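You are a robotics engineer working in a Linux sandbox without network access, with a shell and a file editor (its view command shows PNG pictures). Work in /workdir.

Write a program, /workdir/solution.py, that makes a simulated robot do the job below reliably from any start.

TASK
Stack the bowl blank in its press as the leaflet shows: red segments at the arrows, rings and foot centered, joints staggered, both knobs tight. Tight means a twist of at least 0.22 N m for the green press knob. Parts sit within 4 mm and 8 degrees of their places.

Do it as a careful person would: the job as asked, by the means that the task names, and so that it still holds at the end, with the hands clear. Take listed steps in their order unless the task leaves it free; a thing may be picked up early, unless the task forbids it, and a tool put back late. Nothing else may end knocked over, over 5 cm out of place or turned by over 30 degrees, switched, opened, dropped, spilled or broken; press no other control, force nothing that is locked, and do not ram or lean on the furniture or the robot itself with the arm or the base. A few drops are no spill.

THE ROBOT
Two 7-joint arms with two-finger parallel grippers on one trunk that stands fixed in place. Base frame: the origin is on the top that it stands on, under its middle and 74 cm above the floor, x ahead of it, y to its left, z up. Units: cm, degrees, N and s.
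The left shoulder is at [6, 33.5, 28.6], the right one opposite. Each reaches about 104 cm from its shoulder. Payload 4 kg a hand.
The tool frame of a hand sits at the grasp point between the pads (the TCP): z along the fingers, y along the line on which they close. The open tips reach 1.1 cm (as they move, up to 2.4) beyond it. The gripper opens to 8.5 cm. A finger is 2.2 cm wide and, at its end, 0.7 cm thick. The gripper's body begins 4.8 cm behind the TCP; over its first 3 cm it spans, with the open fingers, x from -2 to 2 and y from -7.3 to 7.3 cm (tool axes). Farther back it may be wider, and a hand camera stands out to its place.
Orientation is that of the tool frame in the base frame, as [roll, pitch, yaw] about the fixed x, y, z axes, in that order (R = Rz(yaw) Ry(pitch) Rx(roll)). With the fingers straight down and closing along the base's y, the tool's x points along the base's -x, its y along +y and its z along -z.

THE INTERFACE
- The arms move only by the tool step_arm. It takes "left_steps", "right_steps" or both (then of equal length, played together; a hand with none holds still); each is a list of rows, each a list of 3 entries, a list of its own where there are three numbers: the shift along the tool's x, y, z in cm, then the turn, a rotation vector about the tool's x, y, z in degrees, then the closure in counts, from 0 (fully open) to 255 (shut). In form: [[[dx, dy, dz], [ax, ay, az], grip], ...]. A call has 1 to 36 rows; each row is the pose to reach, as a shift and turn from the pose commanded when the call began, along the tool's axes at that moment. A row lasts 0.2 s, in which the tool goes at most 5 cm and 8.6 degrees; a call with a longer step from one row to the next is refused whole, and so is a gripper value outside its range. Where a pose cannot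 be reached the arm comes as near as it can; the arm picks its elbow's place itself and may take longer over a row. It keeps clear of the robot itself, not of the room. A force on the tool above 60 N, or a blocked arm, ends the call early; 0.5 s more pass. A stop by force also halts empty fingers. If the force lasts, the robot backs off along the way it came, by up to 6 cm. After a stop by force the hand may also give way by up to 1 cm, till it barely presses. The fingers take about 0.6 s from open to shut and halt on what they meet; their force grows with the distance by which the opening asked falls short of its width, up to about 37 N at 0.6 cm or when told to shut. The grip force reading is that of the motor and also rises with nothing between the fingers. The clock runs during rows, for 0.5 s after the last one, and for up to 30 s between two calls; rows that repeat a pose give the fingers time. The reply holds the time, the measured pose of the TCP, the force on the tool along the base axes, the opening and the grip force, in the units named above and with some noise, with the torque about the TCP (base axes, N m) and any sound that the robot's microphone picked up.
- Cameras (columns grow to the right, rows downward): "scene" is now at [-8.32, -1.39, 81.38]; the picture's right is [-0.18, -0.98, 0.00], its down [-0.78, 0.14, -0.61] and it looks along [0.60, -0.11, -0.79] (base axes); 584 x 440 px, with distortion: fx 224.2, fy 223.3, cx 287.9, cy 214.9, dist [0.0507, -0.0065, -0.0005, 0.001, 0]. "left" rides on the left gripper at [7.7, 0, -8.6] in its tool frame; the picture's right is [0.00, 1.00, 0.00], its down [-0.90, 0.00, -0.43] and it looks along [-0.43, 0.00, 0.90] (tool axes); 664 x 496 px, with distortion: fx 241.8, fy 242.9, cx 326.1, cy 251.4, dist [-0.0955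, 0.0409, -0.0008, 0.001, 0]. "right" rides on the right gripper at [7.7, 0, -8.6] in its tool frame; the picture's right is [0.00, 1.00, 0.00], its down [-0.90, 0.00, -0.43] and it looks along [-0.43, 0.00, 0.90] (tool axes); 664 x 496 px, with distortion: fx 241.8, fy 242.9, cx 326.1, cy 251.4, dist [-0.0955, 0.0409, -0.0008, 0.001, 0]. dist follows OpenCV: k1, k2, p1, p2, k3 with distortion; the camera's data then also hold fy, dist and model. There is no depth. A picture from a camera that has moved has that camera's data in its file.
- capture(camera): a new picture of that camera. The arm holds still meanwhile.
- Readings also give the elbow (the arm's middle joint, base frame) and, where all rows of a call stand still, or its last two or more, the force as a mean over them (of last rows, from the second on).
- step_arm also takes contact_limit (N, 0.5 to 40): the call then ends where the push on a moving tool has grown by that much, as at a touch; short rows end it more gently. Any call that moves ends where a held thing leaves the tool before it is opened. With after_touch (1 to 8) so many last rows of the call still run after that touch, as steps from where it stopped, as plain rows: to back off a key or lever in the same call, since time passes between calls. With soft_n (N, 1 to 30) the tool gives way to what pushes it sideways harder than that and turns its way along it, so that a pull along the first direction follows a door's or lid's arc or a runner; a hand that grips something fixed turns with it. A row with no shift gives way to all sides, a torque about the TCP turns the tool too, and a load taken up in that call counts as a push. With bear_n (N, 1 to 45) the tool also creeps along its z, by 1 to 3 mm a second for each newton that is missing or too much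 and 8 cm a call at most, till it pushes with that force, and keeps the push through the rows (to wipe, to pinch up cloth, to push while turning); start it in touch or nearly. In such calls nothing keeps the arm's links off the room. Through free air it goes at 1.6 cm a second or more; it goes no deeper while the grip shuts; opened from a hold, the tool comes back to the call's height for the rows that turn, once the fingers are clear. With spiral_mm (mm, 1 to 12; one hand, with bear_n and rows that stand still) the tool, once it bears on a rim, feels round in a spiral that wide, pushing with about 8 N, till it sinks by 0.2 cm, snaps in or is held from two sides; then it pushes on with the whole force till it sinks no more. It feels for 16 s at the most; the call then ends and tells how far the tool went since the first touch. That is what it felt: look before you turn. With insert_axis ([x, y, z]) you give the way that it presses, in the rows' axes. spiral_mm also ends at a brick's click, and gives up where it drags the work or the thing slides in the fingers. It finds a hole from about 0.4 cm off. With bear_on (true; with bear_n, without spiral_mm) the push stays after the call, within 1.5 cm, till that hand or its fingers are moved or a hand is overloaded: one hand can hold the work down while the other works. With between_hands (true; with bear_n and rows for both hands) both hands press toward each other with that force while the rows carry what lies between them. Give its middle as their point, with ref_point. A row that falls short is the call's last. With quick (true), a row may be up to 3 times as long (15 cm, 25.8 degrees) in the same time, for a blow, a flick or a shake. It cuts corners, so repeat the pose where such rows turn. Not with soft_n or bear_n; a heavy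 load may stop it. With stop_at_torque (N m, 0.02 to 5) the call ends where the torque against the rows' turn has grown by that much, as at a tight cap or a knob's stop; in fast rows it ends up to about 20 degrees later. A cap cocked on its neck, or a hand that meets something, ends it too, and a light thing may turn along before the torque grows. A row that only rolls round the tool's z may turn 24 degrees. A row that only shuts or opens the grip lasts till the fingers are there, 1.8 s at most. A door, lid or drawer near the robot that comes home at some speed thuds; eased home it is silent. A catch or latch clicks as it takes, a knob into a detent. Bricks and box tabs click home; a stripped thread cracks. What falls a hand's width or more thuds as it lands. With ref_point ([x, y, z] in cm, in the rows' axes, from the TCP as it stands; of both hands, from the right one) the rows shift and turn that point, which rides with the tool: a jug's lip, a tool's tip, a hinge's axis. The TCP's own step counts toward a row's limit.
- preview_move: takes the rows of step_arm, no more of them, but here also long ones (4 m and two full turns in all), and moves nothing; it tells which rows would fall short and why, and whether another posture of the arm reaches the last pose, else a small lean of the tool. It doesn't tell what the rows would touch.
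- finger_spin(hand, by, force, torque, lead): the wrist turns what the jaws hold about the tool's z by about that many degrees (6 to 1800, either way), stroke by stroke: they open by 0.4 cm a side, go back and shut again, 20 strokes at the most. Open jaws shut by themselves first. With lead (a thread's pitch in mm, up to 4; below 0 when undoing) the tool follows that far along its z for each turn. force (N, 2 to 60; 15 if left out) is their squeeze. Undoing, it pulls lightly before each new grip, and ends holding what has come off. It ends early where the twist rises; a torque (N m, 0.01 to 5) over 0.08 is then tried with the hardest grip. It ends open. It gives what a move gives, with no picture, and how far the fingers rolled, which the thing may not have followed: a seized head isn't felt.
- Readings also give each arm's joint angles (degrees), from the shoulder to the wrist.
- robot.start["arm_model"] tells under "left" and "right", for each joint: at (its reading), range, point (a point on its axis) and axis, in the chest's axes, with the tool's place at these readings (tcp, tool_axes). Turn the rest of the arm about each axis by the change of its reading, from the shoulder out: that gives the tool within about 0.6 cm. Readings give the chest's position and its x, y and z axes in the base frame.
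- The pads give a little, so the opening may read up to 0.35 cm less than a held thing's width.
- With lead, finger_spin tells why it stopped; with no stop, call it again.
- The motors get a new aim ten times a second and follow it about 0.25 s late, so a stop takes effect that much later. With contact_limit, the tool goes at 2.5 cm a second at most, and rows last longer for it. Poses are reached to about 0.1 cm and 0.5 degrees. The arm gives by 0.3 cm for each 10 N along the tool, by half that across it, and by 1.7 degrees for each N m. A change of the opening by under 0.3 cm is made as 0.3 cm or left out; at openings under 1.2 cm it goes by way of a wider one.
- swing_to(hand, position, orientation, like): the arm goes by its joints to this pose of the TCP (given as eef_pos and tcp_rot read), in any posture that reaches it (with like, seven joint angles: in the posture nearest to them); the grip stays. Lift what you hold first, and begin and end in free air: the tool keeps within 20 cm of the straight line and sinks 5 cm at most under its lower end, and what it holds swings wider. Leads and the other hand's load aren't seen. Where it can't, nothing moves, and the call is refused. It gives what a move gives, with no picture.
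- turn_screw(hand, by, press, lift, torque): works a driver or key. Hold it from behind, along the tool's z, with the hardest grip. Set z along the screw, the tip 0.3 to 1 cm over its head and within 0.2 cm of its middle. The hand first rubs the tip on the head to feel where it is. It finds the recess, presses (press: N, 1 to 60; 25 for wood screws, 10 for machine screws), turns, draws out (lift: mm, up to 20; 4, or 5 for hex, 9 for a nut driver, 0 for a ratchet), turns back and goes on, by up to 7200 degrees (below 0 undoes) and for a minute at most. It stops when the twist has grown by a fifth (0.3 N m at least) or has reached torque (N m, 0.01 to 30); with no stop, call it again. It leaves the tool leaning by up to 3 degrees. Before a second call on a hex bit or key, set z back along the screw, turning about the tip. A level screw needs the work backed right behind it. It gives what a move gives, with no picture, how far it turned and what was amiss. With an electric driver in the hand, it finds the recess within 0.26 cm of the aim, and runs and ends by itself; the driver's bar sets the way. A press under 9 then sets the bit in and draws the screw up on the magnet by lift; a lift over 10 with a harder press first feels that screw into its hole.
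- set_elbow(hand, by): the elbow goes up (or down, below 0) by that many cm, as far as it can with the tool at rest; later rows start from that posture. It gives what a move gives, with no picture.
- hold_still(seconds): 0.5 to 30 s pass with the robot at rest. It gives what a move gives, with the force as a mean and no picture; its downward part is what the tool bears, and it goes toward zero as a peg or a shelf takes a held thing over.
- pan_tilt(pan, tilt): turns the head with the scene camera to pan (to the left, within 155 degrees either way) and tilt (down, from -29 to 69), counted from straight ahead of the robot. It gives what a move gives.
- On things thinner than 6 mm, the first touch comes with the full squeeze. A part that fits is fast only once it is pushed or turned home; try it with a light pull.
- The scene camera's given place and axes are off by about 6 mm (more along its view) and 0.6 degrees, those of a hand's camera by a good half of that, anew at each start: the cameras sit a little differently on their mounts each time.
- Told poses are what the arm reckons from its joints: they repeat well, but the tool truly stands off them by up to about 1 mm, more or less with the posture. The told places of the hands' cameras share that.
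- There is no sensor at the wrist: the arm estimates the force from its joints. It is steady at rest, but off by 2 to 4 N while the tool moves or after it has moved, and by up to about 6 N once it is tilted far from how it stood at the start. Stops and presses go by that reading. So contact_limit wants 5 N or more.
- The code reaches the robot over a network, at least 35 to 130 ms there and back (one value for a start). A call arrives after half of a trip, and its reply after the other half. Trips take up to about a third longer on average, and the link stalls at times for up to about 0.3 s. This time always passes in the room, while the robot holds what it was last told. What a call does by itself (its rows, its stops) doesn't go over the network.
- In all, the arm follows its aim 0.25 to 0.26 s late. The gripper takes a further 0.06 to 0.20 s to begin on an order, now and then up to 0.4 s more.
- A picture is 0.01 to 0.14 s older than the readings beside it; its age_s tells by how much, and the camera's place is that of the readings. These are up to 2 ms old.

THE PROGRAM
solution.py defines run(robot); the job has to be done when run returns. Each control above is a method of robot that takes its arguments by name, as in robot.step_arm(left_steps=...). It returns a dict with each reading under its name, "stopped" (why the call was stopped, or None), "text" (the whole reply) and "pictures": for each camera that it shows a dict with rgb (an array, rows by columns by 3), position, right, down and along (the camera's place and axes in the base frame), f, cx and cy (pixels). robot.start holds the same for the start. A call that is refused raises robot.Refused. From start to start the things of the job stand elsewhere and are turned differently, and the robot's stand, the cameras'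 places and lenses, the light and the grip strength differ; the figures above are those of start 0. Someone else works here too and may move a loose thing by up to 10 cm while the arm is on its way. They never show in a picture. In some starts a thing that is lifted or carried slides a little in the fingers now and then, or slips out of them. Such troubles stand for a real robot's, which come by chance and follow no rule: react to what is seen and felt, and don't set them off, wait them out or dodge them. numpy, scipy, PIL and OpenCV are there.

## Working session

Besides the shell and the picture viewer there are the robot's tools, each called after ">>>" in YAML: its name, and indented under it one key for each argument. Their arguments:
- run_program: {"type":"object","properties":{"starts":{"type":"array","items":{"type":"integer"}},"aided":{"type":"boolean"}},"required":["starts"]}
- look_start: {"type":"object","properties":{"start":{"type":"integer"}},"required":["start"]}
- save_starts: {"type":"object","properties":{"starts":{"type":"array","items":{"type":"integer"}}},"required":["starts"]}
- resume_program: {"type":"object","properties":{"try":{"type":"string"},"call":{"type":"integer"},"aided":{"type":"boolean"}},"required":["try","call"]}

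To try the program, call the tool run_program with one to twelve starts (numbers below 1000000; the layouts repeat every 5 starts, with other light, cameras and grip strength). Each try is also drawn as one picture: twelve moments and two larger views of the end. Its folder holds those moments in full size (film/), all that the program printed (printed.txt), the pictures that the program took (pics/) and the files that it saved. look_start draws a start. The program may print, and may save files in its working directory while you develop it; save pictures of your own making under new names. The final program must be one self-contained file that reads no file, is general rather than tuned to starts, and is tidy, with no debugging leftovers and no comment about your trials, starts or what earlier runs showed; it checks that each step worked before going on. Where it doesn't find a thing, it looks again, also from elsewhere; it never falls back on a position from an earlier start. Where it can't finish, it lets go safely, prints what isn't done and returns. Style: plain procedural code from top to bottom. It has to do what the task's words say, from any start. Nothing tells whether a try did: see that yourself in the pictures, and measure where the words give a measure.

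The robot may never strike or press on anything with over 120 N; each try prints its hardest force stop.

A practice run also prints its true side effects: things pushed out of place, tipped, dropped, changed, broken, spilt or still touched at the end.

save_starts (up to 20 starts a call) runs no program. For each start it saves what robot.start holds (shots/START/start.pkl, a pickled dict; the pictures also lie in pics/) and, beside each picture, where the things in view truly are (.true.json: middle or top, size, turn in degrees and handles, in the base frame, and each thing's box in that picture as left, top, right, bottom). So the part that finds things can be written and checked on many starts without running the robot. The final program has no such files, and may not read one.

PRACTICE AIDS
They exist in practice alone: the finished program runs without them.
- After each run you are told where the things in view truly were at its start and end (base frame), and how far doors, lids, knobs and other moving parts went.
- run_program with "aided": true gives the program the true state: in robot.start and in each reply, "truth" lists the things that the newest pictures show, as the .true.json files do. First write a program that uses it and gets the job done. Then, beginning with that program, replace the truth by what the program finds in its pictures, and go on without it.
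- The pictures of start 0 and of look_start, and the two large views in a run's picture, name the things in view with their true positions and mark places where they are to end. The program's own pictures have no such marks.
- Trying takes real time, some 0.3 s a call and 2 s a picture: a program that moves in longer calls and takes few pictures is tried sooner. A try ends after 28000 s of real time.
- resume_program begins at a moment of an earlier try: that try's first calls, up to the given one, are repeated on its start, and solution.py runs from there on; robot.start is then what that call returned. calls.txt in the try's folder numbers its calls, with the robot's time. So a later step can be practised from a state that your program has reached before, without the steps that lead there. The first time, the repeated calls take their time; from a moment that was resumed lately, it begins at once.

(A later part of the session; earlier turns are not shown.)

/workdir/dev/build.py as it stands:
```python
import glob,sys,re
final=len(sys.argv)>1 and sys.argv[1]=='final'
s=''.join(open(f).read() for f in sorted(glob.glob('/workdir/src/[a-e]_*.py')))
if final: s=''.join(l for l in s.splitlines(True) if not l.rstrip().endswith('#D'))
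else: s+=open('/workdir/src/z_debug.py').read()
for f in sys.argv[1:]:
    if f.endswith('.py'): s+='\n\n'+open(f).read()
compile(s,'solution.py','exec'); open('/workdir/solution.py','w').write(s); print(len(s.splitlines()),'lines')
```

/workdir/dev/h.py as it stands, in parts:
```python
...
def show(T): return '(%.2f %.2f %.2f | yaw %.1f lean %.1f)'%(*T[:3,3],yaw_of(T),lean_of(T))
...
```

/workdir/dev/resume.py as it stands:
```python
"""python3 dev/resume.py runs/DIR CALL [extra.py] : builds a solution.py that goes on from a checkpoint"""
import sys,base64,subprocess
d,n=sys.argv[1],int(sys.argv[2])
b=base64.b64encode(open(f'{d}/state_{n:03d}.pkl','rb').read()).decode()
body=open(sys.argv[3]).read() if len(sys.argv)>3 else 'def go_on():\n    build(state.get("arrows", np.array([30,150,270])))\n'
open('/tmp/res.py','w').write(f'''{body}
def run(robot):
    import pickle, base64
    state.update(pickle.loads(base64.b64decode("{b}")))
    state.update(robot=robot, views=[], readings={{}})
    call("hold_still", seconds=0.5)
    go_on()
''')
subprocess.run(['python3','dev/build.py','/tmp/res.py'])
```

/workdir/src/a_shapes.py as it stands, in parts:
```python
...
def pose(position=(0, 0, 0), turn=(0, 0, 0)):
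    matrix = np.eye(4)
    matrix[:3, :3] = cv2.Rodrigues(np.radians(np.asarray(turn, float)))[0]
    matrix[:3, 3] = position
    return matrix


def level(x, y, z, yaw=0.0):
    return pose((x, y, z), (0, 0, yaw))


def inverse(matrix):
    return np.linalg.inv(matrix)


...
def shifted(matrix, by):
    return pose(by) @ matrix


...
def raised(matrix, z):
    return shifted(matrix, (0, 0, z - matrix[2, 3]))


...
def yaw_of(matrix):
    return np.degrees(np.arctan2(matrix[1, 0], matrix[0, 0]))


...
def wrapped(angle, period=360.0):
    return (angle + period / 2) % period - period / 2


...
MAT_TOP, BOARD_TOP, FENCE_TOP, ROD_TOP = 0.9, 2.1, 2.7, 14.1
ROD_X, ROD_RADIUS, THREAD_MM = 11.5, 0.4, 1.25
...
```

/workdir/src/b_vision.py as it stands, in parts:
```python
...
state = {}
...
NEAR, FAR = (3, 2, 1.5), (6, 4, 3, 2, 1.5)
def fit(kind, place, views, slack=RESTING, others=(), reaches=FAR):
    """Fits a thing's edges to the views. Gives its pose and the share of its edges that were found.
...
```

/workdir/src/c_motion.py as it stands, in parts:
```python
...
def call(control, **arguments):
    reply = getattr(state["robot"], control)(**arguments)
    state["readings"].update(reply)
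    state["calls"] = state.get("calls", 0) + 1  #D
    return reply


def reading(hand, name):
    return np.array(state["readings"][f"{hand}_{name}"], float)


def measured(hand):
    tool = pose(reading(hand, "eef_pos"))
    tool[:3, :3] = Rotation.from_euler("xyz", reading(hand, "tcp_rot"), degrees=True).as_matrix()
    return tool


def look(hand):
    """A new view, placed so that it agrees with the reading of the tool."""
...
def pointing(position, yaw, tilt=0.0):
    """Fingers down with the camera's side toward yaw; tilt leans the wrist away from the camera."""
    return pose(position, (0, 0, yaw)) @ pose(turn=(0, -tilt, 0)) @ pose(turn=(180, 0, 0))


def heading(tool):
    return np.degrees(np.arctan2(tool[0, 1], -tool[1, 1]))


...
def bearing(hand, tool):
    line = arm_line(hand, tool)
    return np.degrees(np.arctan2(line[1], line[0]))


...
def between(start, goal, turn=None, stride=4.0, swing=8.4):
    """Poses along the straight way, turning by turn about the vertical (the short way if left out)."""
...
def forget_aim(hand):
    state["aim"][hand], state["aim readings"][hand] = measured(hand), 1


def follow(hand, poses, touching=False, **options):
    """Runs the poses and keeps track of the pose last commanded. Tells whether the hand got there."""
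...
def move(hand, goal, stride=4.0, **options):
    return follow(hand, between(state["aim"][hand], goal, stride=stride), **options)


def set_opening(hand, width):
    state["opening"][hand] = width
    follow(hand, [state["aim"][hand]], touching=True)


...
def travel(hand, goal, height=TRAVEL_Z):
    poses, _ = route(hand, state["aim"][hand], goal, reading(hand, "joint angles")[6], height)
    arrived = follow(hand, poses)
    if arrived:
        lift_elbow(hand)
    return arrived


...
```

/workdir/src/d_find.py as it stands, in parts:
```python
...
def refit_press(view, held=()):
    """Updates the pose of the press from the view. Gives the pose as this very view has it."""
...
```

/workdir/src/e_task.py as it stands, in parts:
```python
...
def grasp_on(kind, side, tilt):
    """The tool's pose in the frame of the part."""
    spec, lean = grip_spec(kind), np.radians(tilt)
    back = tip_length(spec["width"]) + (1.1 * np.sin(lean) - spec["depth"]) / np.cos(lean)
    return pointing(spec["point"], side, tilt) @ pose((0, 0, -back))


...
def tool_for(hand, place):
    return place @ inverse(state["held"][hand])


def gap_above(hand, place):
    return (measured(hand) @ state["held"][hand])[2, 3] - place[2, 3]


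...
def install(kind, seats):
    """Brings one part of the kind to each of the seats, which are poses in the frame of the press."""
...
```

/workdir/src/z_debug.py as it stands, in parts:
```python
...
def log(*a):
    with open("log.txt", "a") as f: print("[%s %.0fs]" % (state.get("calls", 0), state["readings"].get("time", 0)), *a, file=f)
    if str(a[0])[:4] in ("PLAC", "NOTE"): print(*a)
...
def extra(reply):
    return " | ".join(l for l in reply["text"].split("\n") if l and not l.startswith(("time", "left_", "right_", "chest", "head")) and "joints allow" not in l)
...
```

```bash
cd /workdir; cut -c1-620 runs/011_start0/log.txt | grep -v "offset\|look left\|] press"
```

```text
[346 596s] PLAN knob (7.70 -19.10 0.90 | yaw 45.0 lean 0.0) seat (11.50 0.00 12.90 | yaw 0.0 lean 0.0) ('left', 0, 0) cost 0.0 0.0
[347 601s]   move l [  7.7  -19.1    8.71] h45 err [-0.18  0.04  3.61 -0.07  0.35 -0.3 ] F [-0.6  0.3 -2. ] w 5.12 j [ 104.   40.   27.   87.  -21.   58. -116.] el 60.41   
[348 601s] PLAN knob (7.70 -19.10 0.90 | yaw 45.0 lean 0.0) seat (11.50 0.00 12.90 | yaw 0.0 lean 0.0) ('left', 0, 0) cost 0.0 0.0
[349 603s]   move l [  7.7  -19.1    8.71] h45 err [-0.07 -0.02 -0.04  0.14 -0.28  0.2 ] F [-2.5 -0.7 -2.8] w 5.12 j [ 104.   44.   27.   89.  -23.   53. -115.] el 58.7   
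[350 603s] pick knob (7.74 -19.20 0.90 | yaw 44.7 lean 0.0) 0.94 moved [ 0.04 -0.1   0.  ]
[351 604s]   move l [  7.74 -19.2    7.21] h45 err [ 0.    0.02  0.02 -0.   -0.28 -0.04] F [-1.1 -1.6 -1.1] w 5.12 j [ 104.   45.   26.   90.  -24.   51. -114.] el 58.1   
[352 606s]   move l [  7.74 -19.2    4.81] h45 err [-0.01  0.07  0.02 -0.07 -0.21 -0.04] F [-0.7 -1.7 -2.9] w 5.12 j [ 103.   47.   25.   90.  -25.   48. -113.] el 57.0 {'contact_limit': 10}  
[353 607s]   move l [  7.73 -19.17   4.82] h45 err [-0.02 -0.07  0.03 -0.05 -0.14 -0.02] F [-1.5  0.  -2.8] w 3.8 j [ 103.   47.   25.   90.  -25.   48. -113.] el 57.0   
[354 611s]   move l [48.72 12.17 21.  ] h48 err [-0.03  0.12 -0.08 -0.   -0.    0.04] F [-2.2 -1.9 -4.3] w 3.8 j [ 49.  30.  36.  90. -19.  66. -57.] el 64.79   
[355 611s] NOTE firm fit knob 0.8
[355 611s] held knob (48.78 12.31 17.02 | yaw 47.9 lean 0.5) 0.83 change [ 0.08 -0.06  0.01] [-0.11 -0.5   0.05]
[356 612s]   move l [48.76 12.1  18.65] h48 err [-0.07  0.04 -0.1  -0.03  0.04  0.08] F [-1.2 -1.2 -1.5] w 3.8 j [ 48.  32.  35.  92. -20.  63. -56.] el 64.21   
[357 612s] held knob (48.75 12.13 14.65 | yaw 47.9 lean 0.2) 0.83 change [ 0. -0.  0.] [-0.02  0.03 -0.01]
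[358 613s]   move l [48.75 12.07 18.3 ] h48 err [ 0.03  0.03 -0.02 -0.07  0.01  0.11] F [-0.7  0.4 -1.4] w 3.8 j [ 48.  32.  35.  92. -20.  63. -55.] el 63.99   
[359 616s]   move l [48.75 12.07 17.2 ] h48 err [0.02 0.02 0.37 0.13 0.24 0.11] F [-2.  -1.7 -1.9] w 3.8 j [ 48.  33.  34.  92. -21.  62. -55.] el 63.81 {'contact_limit': 6} stopped in row 11 (left hand): the force on the tool changed by as much as was asked; the commanded pose now lies on the row's line, as far along as the tool got stopped in row 11 (left hand): the force on the tool changed by as much as was asked; the commanded pose now lies on the row's line, as far along as the tool got
[359 616s] knob touch -0.4291421432656133
[360 616s] seen (11.51 -0.03 13.75 | yaw 0.4 lean 0.3) 0.8428571428571429
[361 620s]   move l [48.77 12.09 17.57] h-102 err [ 0.06  0.1  -0.06  0.06 -0.78  0.  ] F [-1.5  0.4  3.2] w 3.8 j [22. 30. -6. 92.  4. 58. 73.] el 65.01 {'bear_n': 5}  
[361 620s] knob turned -0.48809004267523726
[362 620s] seen (11.55 0.02 13.69 | yaw 30.2 lean 0.2) 0.9142857142857143
[363 623s]   move l [48.83 12.19 18.01] h-102 err [-0.01  0.01 -0.49 -0.12 -0.08 -0.1 ] F [ 1.5  0.  -5.4] w 3.8 j [21. 30. -6. 92.  4. 58. 73.] el 65.1 {'contact_limit': 6}  
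[363 623s] knob pulled -0.47801119897902744
[364 624s]   move l [48.83 12.19 17.51] h-102 err [ 0.    0.01  0.01 -0.22 -0.06 -0.1 ] F [-0.4  0.9  1.6] w 3.8 j [21. 30. -6. 92.  4. 58. 73.] el 65.1   
[365 689s] {'stopped': None, 'time': 689.4, 'left_eef_pos': [48.81, 12.12, 17.4], 'left_tcp_rot': [178.9, -0.7, -102.0], 'left_contact_force': [-3.0, -0.7, -1.2], 'left_mean force': [-3.07, -0.97, -1.07], 'left_ft_torque': [0.15, -0.5, -0.01], 'left_width': 5.68, 'left_gripper_force': 0.0, 'left_joint angles': [8.1, 33.5, -27.1, 90.4, 15.6, 60.8, 62.9], 'left_elbow': [28.9, 30.4, 63.81], 'fingers rolled': 720.0, 'strokes': 6}
[365 689s] knob -0.5949499087746126
[366 689s] seen (11.53 0.01 13.47 | yaw 30.1 lean 0.1) 0.9651162790697675
[367 706s] {'stopped': 'the twist at the wrist rose to the torque asked for', 'time': 706.0, 'left_eef_pos': [48.78, 12.13, 17.37], 'left_tcp_rot': [179.6, -1.2, 177.0], 'left_contact_force': [-2.2, -1.3, -1.9], 'left_mean force': [-2.02, -1.38, -1.98], 'left_ft_torque': [0.4, -0.49, -0.17], 'left_width': 5.68, 'left_gripper_force': 0.0, 'left_joint angles': [-2.4, 39.5, -47.6, 89.6, 30.5, 66.1, 131.1], 'left_elbow': [32.38, 34.91, 61.32], 'fingers rolled': 82.0, 'strokes': 3}
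[367 706s] knob -0.6250024902778026
[368 706s] seen (11.57 0.01 13.43 | yaw 7.9 lean 0.2) 0.8823529411764706
[369 708s]   move l [48.78 12.13 17.37] h177 err [ 0.  0.  0.  0. -0.  0.] F [-2.  -1.4 -2.1] w 4.48 j [ -2.  40. -48.  90.  30.  66. 131.] el 61.32   
[370 709s]   move l [48.78 12.13 21.37] h177 err [ 0.04 -0.01  0.07  0.   -0.    0.  ] F [-1.5 -2.5 -2.2] w 4.48 j [ -3.  37. -49.  86.  28.  72. 133.] el 62.49   
[371 709s] PLACED knob 0.69 error [ 0.18 -0.06  0.48] [-1.88 -2.39  5.97]
[372 709s] PLAN knob (13.20 -13.60 0.90 | yaw 165.0 lean 0.0) seat (-11.50 0.00 12.90 | yaw 180.0 lean 0.0) ('left', 0, 0) cost 0.0 0.1
[373 713s]   move l [ 13.2  -13.6    8.71] h165 err [-0.05  0.07 -0.    0.19 -0.05  0.1 ] F [-1.1 -1.6 -3.5] w 5.08 j [ 55.  45. -44.  98.  38.  53.  81.] el 58.41   
[374 713s] pick knob (13.24 -13.56 0.91 | yaw 164.8 lean 0.0) 0.79 moved [0.04 0.04 0.01]
[375 714s]   move l [ 13.24 -13.56   7.21] h165 err [ 0.01  0.02 -0.    0.1  -0.03 -0.2 ] F [-0.7 -0.5 -2.2] w 5.08 j [ 55.  47. -42.  98.  39.  51.  81.] el 57.69   
[376 715s]   move l [ 13.24 -13.56   4.81] h165 err [-0.02  0.02  0.04  0.1  -0.03 -0.2 ] F [-4.7 -1.6 -3.8] w 5.08 j [ 56.  49. -41.  99.  41.  48.  79.] el 56.61 {'contact_limit': 10}  
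[377 716s]   move l [ 13.23 -13.56   4.82] h165 err [-0.01  0.03  0.02  0.07 -0.02 -0.05] F [-4.7 -1.7 -3.7] w 3.8 j [ 56.  49. -41.  99.  41.  48.  79.] el 56.61   
[378 720s]   move l [33.31 -4.93 21.  ] h-132 err [ 0.13  0.1  -0.02 -0.14 -0.01 -0.07] F [-1.2 -2.  -1.6] w 3.8 j [ 32.  31. -34.  90.  18.  65.  62.] el 64.9   
[379 720s] NOTE firm fit knob 0.684931506849315
[379 720s] held knob (33.39 -4.79 16.91 | yaw -132.0 lean 0.4) 0.84 change [ 0.   -0.07 -0.16] [-0.13 -0.35 -0.  ]
[380 722s]   move l [33.33 -4.93 18.79] h-132 err [-0.07 -0.01 -0.01 -0.25  0.27 -0.03] F [-1.2 -1.8 -0.5] w 3.8 j [ 33.  32. -33.  92.  20.  62.  61.] el 64.39   
[381 722s] held knob (33.21 -4.90 14.71 | yaw -132.1 lean 0.4) 0.83 change [-0. -0. -0.] [-0.03  0.02 -0.02]
[382 722s]   move l [33.31 -4.93 18.47] h-132 err [ 0.08 -0.03 -0.01 -0.2   0.26  0.06] F [-2.  -0.8 -3. ] w 3.8 j [ 33.  32. -33.  92.  20.  61.  61.] el 64.3   
[383 725s]   move l [33.31 -4.93 17.37] h-132 err [-0.03  0.06  0.4  -0.26  0.04 -0.04] F [-2.4 -2.  -2.2] w 3.8 j [ 33.  33. -33.  93.  20.  60.  60.] el 64.19 {'contact_limit': 6} stopped in row 9 (left hand): the force on the tool changed by as much as was asked; the commanded pose now lies on the row's line, as far along as the tool got stopped in row 9 (left hand): the force on the tool changed by as much as was asked; the commanded pose now lies on the row's line, as far along as the tool got
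[383 725s] knob touch -0.39679428991265375
[384 725s] seen (-11.49 0.02 13.77 | yaw -120.1 lean 0.1) 0.8904109589041096
[385 730s]   move l [33.28 -4.87 17.77] h78 err [ 0.03  0.02 -0.06  0.38  0.03  0.1 ] F [-3.1  2.4  4.6] w 3.8 j [ 14.  62. -89.  92.  62.  88. 177.] el 49.2 {'bear_n': 5}  
[385 730s] knob turned -0.456124802404803
[386 730s] seen (-11.52 -0.02 13.70 | yaw -150.1 lean 0.0) 0.8571428571428571
[387 732s]   move l [33.31 -4.85 18.21] h78 err [ 0.    0.   -0.49  0.02  0.1   0.  ] F [-2.3  0.9 -5.9] w 3.8 j [ 14.  63. -91.  92.  63.  90. 176.] el 48.2 {'contact_limit': 6}  
[387 732s] knob pulled -0.44627058484696924
[388 733s]   move l [33.31 -4.85 17.71] h78 err [ 0.  0.  0.  0.  0. -0.] F [-2.8  2.9  2.2] w 3.8 j [ 14.  63. -91.  92.  63.  90. 176.] el 48.2   
[389 811s] {'stopped': None, 'time': 811.0, 'left_eef_pos': [33.23, -4.88, 17.52], 'left_tcp_rot': [-179.9, 0.3, -168.5], 'left_contact_force': [-2.6, -1.1, -0.3], 'left_mean force': [-2.53, -1.15, -0.51], 'left_ft_torque': [0.21, -0.37, -0.13], 'left_width': 5.68, 'left_gripper_force': 0.0, 'left_joint angles': [25.1, 37.2, -47.3, 93.1, 30.2, 63.0, 87.9], 'left_elbow': [28.98, 23.1, 62.4], 'fingers rolled': 666.0, 'strokes': 6}
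[389 811s] knob -0.6465473284135381
[390 811s] seen (-11.50 0.04 13.44 | yaw -156.5 lean 0.0) 0.9069767441860465
[391 881s] {'stopped': None, 'time': 881.1, 'left_eef_pos': [33.25, -4.83, 17.38], 'left_tcp_rot': [-179.8, 0.5, -168.6], 'left_contact_force': [-0.1, -1.1, -2.2], 'left_mean force': [-0.42, -1.73, -2.17], 'left_ft_torque': [0.29, -0.11, 0.06], 'left_width': 5.68, 'left_gripper_force': 0.0, 'left_joint angles': [24.9, 37.3, -47.6, 93.5, 30.7, 62.7, 87.5], 'left_elbow': [29.11, 23.12, 62.4], 'fingers rolled': 720.0, 'strokes': 7}
[391 881s] knob -0.7865642938501818
[392 881s] seen (-11.49 0.03 13.18 | yaw -156.7 lean 0.1) 0.9418604651162791
[393 951s] {'stopped': None, 'time': 950.9, 'left_eef_pos': [33.2, -4.82, 17.38], 'left_tcp_rot': [179.4, -0.8, -45.9], 'left_contact_force': [-2.0, -1.5, -2.4], 'left_mean force': [-2.04, -1.49, -2.45], 'left_ft_torque': [0.27, -0.3, -0.16], 'left_width': 5.68, 'left_gripper_force': 0.2, 'left_joint angles': [43.7, 29.3, -15.1, 94.8, 8.3, 56.1, -15.5], 'left_elbow': [21.19, 19.31, 65.41], 'fingers rolled': 358.0, 'strokes': 8}
[393 951s] knob -0.7850586426905384
[394 951s] seen (-11.57 -0.01 12.99 | yaw -153.4 lean 0.2) 0.872093023255814
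[395 1016s] {'stopped': 'the twist at the wrist rose to the torque asked for', 'time': 1016.5, 'left_eef_pos': [33.14, -4.85, 17.24], 'left_tcp_rot': [-179.7, -0.7, -125.6], 'left_contact_force': [-0.7, -2.3, -3.3], 'left_mean force': [-0.71, -2.45, -3.3], 'left_ft_torque': [0.38, -0.15, -0.03], 'left_width': 5.68, 'left_gripper_force': 0.0, 'left_joint angles': [31.7, 33.1, -34.2, 94.0, 20.4, 58.8, 53.4], 'left_elbow': [25.59, 21.6, 63.99], 'fingers rolled': 559.0, 'strokes': 7}
[395 1016s] knob -0.9264671929053119
[396 1016s] seen (-11.50 0.00 12.89 | yaw -173.6 lean 0.0) 0.9080459770114943
[397 1018s]   move l [33.14 -4.85 17.24] h-126 err [ 0.    0.    0.    0.06  0.08 -0.  ] F [-0.7 -2.4 -3.3] w 4.48 j [ 32.  33. -34.  94.  20.  59.  53.] el 63.99   
[398 1019s]   move l [33.14 -4.85 21.24] h-126 err [ 0.02 -0.02  0.02  0.    0.    0.1 ] F [-2.  -3.6 -3. ] w 4.48 j [ 31.  30. -36.  90.  18.  65.  55.] el 65.11   
[399 1019s] PLACED knob 0.95 error [ 0.02  0.01 -0.02] [ 0.44 -0.53  5.95]
```

```bash
cd /workdir && ls runs/011_start0/*.pkl; sed -n 397,400p runs/011_start0/calls.txt; cat > /tmp/x.py <<'E'
def knob_at(hand, seat):
    view = look(hand)
    state["stack"] = [s for s in state["stack"] if s[0] != "knob"]
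    press = refit_press(view)
    fits = [fit("knob", press @ raised(seat, z) @ level(0, 0, 0, yaw), [view], np.array([0.3, 0.3, 0.3, 1, 1, 20]))
            for z in (12.9, 13.4, 13.9) for yaw in (0, 20, 40)]
    place, share = max(fits, key=lambda f: f[1])
    bar, sb = fit("bar", press @ level(0, 0, 10.7), [view], np.array([.3,.3,.1,.5,.5,1]), [("knob", place)], NEAR)
    log("seen", show(inverse(press) @ place), "%.2f" % share, "press", show(press), "bar", show(inverse(press) @ bar), "%.2f" % sb)
    return level(*place[:3, 3], yaw_of(place))

def tq(hand):
    return "Tz %.2f" % reading(hand, "ft_torque")[2]

def grasp_knob(hand, seat, roll):
    knob = knob_at(hand, seat)
    want = heading(state["aim"][hand]) + (reading(hand, "joint angles")[6] - roll)
    knob = knob @ level(0, 0, 0, 60 * round(wrapped(want - yaw_of(knob)) / 60))
    goal = knob @ grasp_on("knob", 0, 0)
    state["opening"][hand] = 5.2
    move(hand, raised(goal, state["aim"][hand][2, 3]))
    move(hand, goal, 1.0)
    log("open", tq(hand))
    set_opening(hand, 2.8)
    log("shut", tq(hand))

def go_on():
    hand = "left"
    seat = level(-ROD_X, 0, 12.9)
    grasp_knob(hand, seat, 0)
    for k in range(16):
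        follow(hand, [state["aim"][hand] @ pose(turn=(0, 0, 1.5))] * 3, touching=True)
        log("step", k, tq(hand), reading(hand, "tcp_rot"), reading(hand, "width"), reading(hand, "gripper_force"))
        if k % 4 == 3:
            knob_at(hand, seat)
    set_opening(hand, 5.2)
    log("open", tq(hand))
    knob_at(hand, seat)
    move(hand, shifted(state["aim"][hand], (0, 0, 4)))
    seat = level(ROD_X, 0, 12.9)
    travel(hand, pointing((state["press"] @ seat)[:3, 3] + (0, 0, 8.5), 0))
    grasp_knob(hand, seat, -80)
    for step, limit in ((22.5, 0.15), (22.5, 0.2), (22.5, 0.25), (12, 0.15), (12, 0.15), (12, 0.2), (6, 0.15), (6, 0.15), (6, 0.2), (6, 0.2), (6, 0.2), (6, 0.2)):
        start = state["aim"][hand]
        rows = [[[0, 0, a / 360 * 0.125], [0, 0, float(a)], 170] for a in np.arange(step, 180.1, step)]
        reply = call("step_arm", left_steps=rows, stop_at_torque=limit)
        turned = wrapped(heading(start) - heading(measured(hand)) - 90) + 90
        log("stroke", step, limit, "turned %.1f" % turned, tq(hand), measured(hand)[:3, 3], reading(hand, "contact_force"), reading(hand, "joint angles"), reply["stopped"], extra(reply)[:150])
        forget_aim(hand)
        knob_at(hand, seat)
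        set_opening(hand, 5.2)
        log("open", tq(hand))
        back = 60 * round(turned / 60)
        if back:
            rows = [[[0, 0, 0], [0, 0, -float(a)], 98] for a in np.linspace(0, back, 9)[1:]]
            reply = call("step_arm", left_steps=rows)
            forget_aim(hand)
        log("back", tq(hand), measured(hand)[:3, 3], reading(hand, "joint angles"))
        set_opening(hand, 2.8)
        log("shut", tq(hand))
    set_opening(hand, 5.2)
    knob_at(hand, seat)
    move(hand, shifted(state["aim"][hand], (0, 0, 4)))
E
python3 dev/resume.py runs/011_start0 399 /tmp/x.py
```

```text
runs/011_start0/state_371.pkl
runs/011_start0/state_399.pkl
397 1017.8 s step_arm
398 1018.9 s step_arm
399 1019.0 s capture
1222 lines
```

>>> resume_program:
  try: "011_start0"
  call: 399

```text
start 0: the program crashed; ended at 746 s after 2 calls; force stops 0; side effects: none; picture: runs/012_start0/film.png
truly, at the start (base frame, cm): bowl press middle [41.1, 3.7, 7.1], turned 48.0 degrees; red segment middle [23.1, -25.6, 2.0], turned 135.0 degrees; pale segment middle [23.0, -35.0, 2.0], turned -42.0 degrees; dark segment middle [18.4, -20.9, 2.0], turned 139.0 degrees; pale segment middle [37.2, -20.8, 2.0], turned 138.0 degrees; red segment middle [27.9, -11.5, 2.0], turned 136.0 degrees; pale segment middle [27.8, -20.9, 2.0], turned -47.0 degrees; dark segment middle [27.7, -30.3, 2.0], turned 131.0 degrees; pale segment middle [13.6, -25.7, 2.0], turned -49.0 degrees; red segment middle [32.5, -25.5, 2.0], turned -47.0 degrees; pale segment middle [23.1, -16.2, 2.0], turned -44.0 degrees; dark segment middle [32.5, -16.1, 2.0], turned 138.0 degrees; pale segment middle [18.3, -30.3, 2.0], turned -41.0 degrees; large glued ring middle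 [67.0, 13.2, 1.8], turned 42.0 degrees; small glued ring middle [56.3, 25.3, 1.8], turned 52.0 degrees; bowl foot middle [20.2, -6.7, 2.3], turned 45.0 degrees
truly, at the end (base frame, cm): bowl press middle [41.1, 3.7, 7.1], turned 48.0 degrees; red segment middle [34.8, 1.8, 3.2], turned -162.0 degrees; pale segment middle [36.6, -1.1, 3.2], turned -132.0 degrees; dark segment middle [39.7, -2.7, 3.2], turned -102.0 degrees; pale segment middle [34.6, 5.1, 3.2], turned 168.0 degrees; pale segment middle [47.6, 2.4, 3.2], turned -12.0 degrees; dark segment middle [47.3, 5.8, 3.2], turned 18.0 degrees; red segment middle [46.0, -0.7, 3.2], turned -42.0 degrees; pale segment middle [43.2, -2.6, 3.2], turned -72.0 degrees; dark segment middle [36.2, 8.2, 3.2], turned 138.0 degrees; large glued ring middle [41.1, 3.8, 5.2], turned 33.0 degrees; small glued ring middle [40.9, 3.8, 7.0], turned 47.0 degrees; bowl foot middle [41.1, 3.8, 9.3], turned 25.0 degrees; press bar middle [41.1, 3.8, 11.8], turned -132.0 degrees; green press knob middle [48.8, 12.2, 14.9], turned 176.0 degrees; green press knob middle [15.7, -12.3, 2.5], turned 93.0 degrees
Traceback (most recent call last):
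  File "solution.py", line 1222, in run
    go_on()
    ~~~~~^^
  File "solution.py", line 1182, in go_on
    grasp_knob(hand, seat, 0)
    ~~~~~~~~~~^^^^^^^^^^^^^^^
  File "solution.py", line 1168, in grasp_knob
    knob = knob_at(hand, seat)
  File "solution.py", line 1156, in knob_at
    press = refit_press(view)
  File "solution.py", line 817, in refit_press
    raise RuntimeError("the press is not where it was")
RuntimeError: the press is not where it was
```

```bash
cd /workdir; cut -c1-330 runs/012_start0/log.txt | grep -v "offset\|look left\|] press\|  move"
```

```text
(no output)
```

```bash
cd /workdir && cat runs/012_start0/log.txt | cut -c1-200; ls runs/012_start0/pics | tail -2; cp runs/012_start0/pics/$(ls runs/012_start0/pics | tail -1) v/a.png
```

```text
[401 746s] offset [ 0.06 -0.06 -0.01]
[401 746s] look left 401 4.4
[401 746s] press (40.97 3.79 0.04 | yaw 47.8 lean 0.1) 0.26
447_left.json
447_left.png
```

View /workdir/v/a.png

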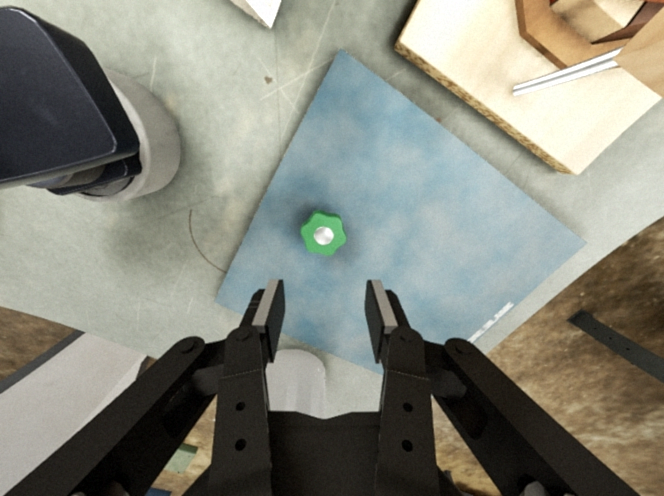

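```bash
cd /workdir && cat > /tmp/x.py <<'E'
def knob_at(hand, seat):
    view = look(hand)
    press = refit_press(view)
    fits = [fit("knob", press @ raised(seat, z) @ level(0, 0, 0, yaw), [view], np.array([0.3, 0.3, 0.3, 1, 1, 20]))
            for z in (12.9, 13.4, 13.9) for yaw in (0, 20, 40)]
    place, share = max(fits, key=lambda f: f[1])
    bar, sb = fit("bar", press @ level(0, 0, 10.7), [view], np.array([.3,.3,.1,.5,.5,1]), [("knob", place)], NEAR)
    log("seen", show(inverse(press) @ place), "%.2f" % share, "press", show(press), "bar", show(inverse(press) @ bar), "%.2f" % sb)
    return level(*place[:3, 3], yaw_of(place))

def tq(hand):
    return "Tz %.2f" % reading(hand, "ft_torque")[2]

def grasp_knob(hand, seat, knob=None):
    set_opening(hand, 5.2)
    knob = knob_at(hand, seat) if knob is None else knob
    want = bearing(hand, state["aim"][hand]) + 90
    knob = knob @ level(0, 0, 0, 60 * round(wrapped(want - yaw_of(knob)) / 60))
    goal = knob @ grasp_on("knob", 0, 0)
    turn = wrapped(heading(goal) - want) - wrapped(heading(state["aim"][hand]) - want + 90) + 90
    follow(hand, between(state["aim"][hand], goal, turn, swing=8.4))
    log("open", tq(hand))
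    set_opening(hand, 2.8)
    log("shut", tq(hand), reading(hand, "contact_force"))

def stroke(hand, step, limit):
    start = state["aim"][hand]
    rows = [[[0, 0, a / 360 * 0.125], [0, 0, float(a)], 170] for a in np.arange(step, 180.1, step)]
    reply = call("step_arm", left_steps=rows, stop_at_torque=limit)
    turned = wrapped(heading(start) - heading(measured(hand)) - 90) + 90
    log("stroke", step, limit, "turned %.1f" % turned, tq(hand), measured(hand)[:3, 3], reading(hand, "contact_force"), reading(hand, "joint angles"), reply["stopped"], extra(reply)[:150])
    forget_aim(hand)
    return reply["stopped"]

def put_knob(hand, kind, seat, press):
    rod_tip = raised(press @ seat, ROD_TOP)
    move(hand, shifted(tool_for(hand, rod_tip), (0, 0, 0.3)))
    move(hand, shifted(tool_for(hand, rod_tip), (0, 0, -0.8)), 0.1, touching=True, contact_limit=6)
    log("knob touch", gap_above(hand, rod_tip))  #D
    follow(hand, [state["aim"][hand] @ pose(turn=(0, 0, a)) for a in range(10, 101, 10)], touching=True, bear_n=5)
    forget_aim(hand)
    knob = None
    for step, limit in [(22.5, 0.15), (22.5, 0.2), (22.5, 0.25), (22.5, 0.3), (22.5, 0.3), (12, 0.15), (12, 0.15), (12, 0.2), (12, 0.2), (12, 0.2)] + [(6, 0.15), (6, 0.2)] + [(5, 0.2)] * 6:
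        grasp_knob(hand, seat)
        stopped = stroke(hand, step, limit)
        knob = knob_at(hand, seat)
        if stopped and knob[2, 3] < 13.0:
            break
    for k in range(10):
        follow(hand, [state["aim"][hand] @ pose(turn=(0, 0, 1.5))] * 3, touching=True)
        log("step", k, tq(hand), reading(hand, "tcp_rot"), reading(hand, "width"), reading(hand, "gripper_force"), extra(state["readings"]))
        if k % 2 == 1:
            knob_at(hand, seat)
    set_opening(hand, 5.2)
    log("open", tq(hand))
    knob_at(hand, seat)
    return True

def go_on():
    state["loose"] = [dict(kind="knob", pose=level(13.2, -13.6, 0.9, 45)), dict(kind="knob", pose=level(7.7, -19.1, 0.9, 45))]
    install("knob", [level(x, 0, 12.9) for x in (-ROD_X, ROD_X)])
E
python3 dev/resume.py runs/009_start0 344 /tmp/x.py
```

```text
1220 lines
```

>>> resume_program:
  try: "009_start0"
  call: 344

```text
start 0: the program ran to its end; ended at 1030 s after 277 calls; force stops 0; side effects: none; picture: runs/013_start0/film.png
truly, at the start (base frame, cm): bowl press middle [41.1, 3.7, 7.1], turned 48.0 degrees; red segment middle [23.1, -25.6, 2.0], turned 135.0 degrees; pale segment middle [23.0, -35.0, 2.0], turned -42.0 degrees; dark segment middle [18.4, -20.9, 2.0], turned 139.0 degrees; pale segment middle [37.2, -20.8, 2.0], turned 138.0 degrees; red segment middle [27.9, -11.5, 2.0], turned 136.0 degrees; pale segment middle [27.8, -20.9, 2.0], turned -47.0 degrees; dark segment middle [27.7, -30.3, 2.0], turned 131.0 degrees; pale segment middle [13.6, -25.7, 2.0], turned -49.0 degrees; red segment middle [32.5, -25.5, 2.0], turned -47.0 degrees; pale segment middle [23.1, -16.2, 2.0], turned -44.0 degrees; dark segment middle [32.5, -16.1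, 2.0], turned 138.0 degrees; pale segment middle [18.3, -30.3, 2.0], turned -41.0 degrees; large glued ring middle [67.0, 13.2, 1.8], turned 42.0 degrees; small glued ring middle [56.3, 25.3, 1.8], turned 52.0 degrees; bowl foot middle [20.2, -6.7, 2.3], turned 45.0 degrees
truly, at the end (base frame, cm): bowl press middle [40.9, 3.8, 7.1], turned 48.0 degrees; red segment middle [34.6, 1.9, 3.2], turned -162.0 degrees; pale segment middle [36.4, -1.1, 3.2], turned -132.0 degrees; dark segment middle [39.5, -2.6, 3.2], turned -102.0 degrees; pale segment middle [34.5, 5.2, 3.2], turned 168.0 degrees; pale segment middle [47.4, 2.5, 3.2], turned -12.0 degrees; dark segment middle [47.1, 5.9, 3.2], turned 18.0 degrees; red segment middle [45.8, -0.6, 3.2], turned -42.0 degrees; pale segment middle [43.0, -2.5, 3.2], turned -72.0 degrees; dark segment middle [36.0, 8.3, 3.2], turned 138.0 degrees; large glued ring middle [40.9, 3.8, 5.2], turned 33.0 degrees; small glued ring middle [40.7, 3.9, 7.0], turned 47.0 degrees; bowl foot middle [40.9, 3.9, 9.3], turned 25.0 degrees; press bar middle [40.8, 3.9, 11.8], turned -132.0 degrees; green press knob middle [48.6, 12.3, 14.4], turned -119.0 degrees; green press knob middle [33.2, -4.7, 14.5], turned 132.0 degrees
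NOTE firm fit knob 0.7857142857142857
NOTE firm fit knob 0.8
PLACED knob 0.90 error [ 0.09 -0.03  0.01] [-0.69 -0.97 11.47]
NOTE firm fit knob 0.7285714285714285
PLACED knob 0.44 error [0.   0.19 0.42] [0.03 1.59 5.21]
```

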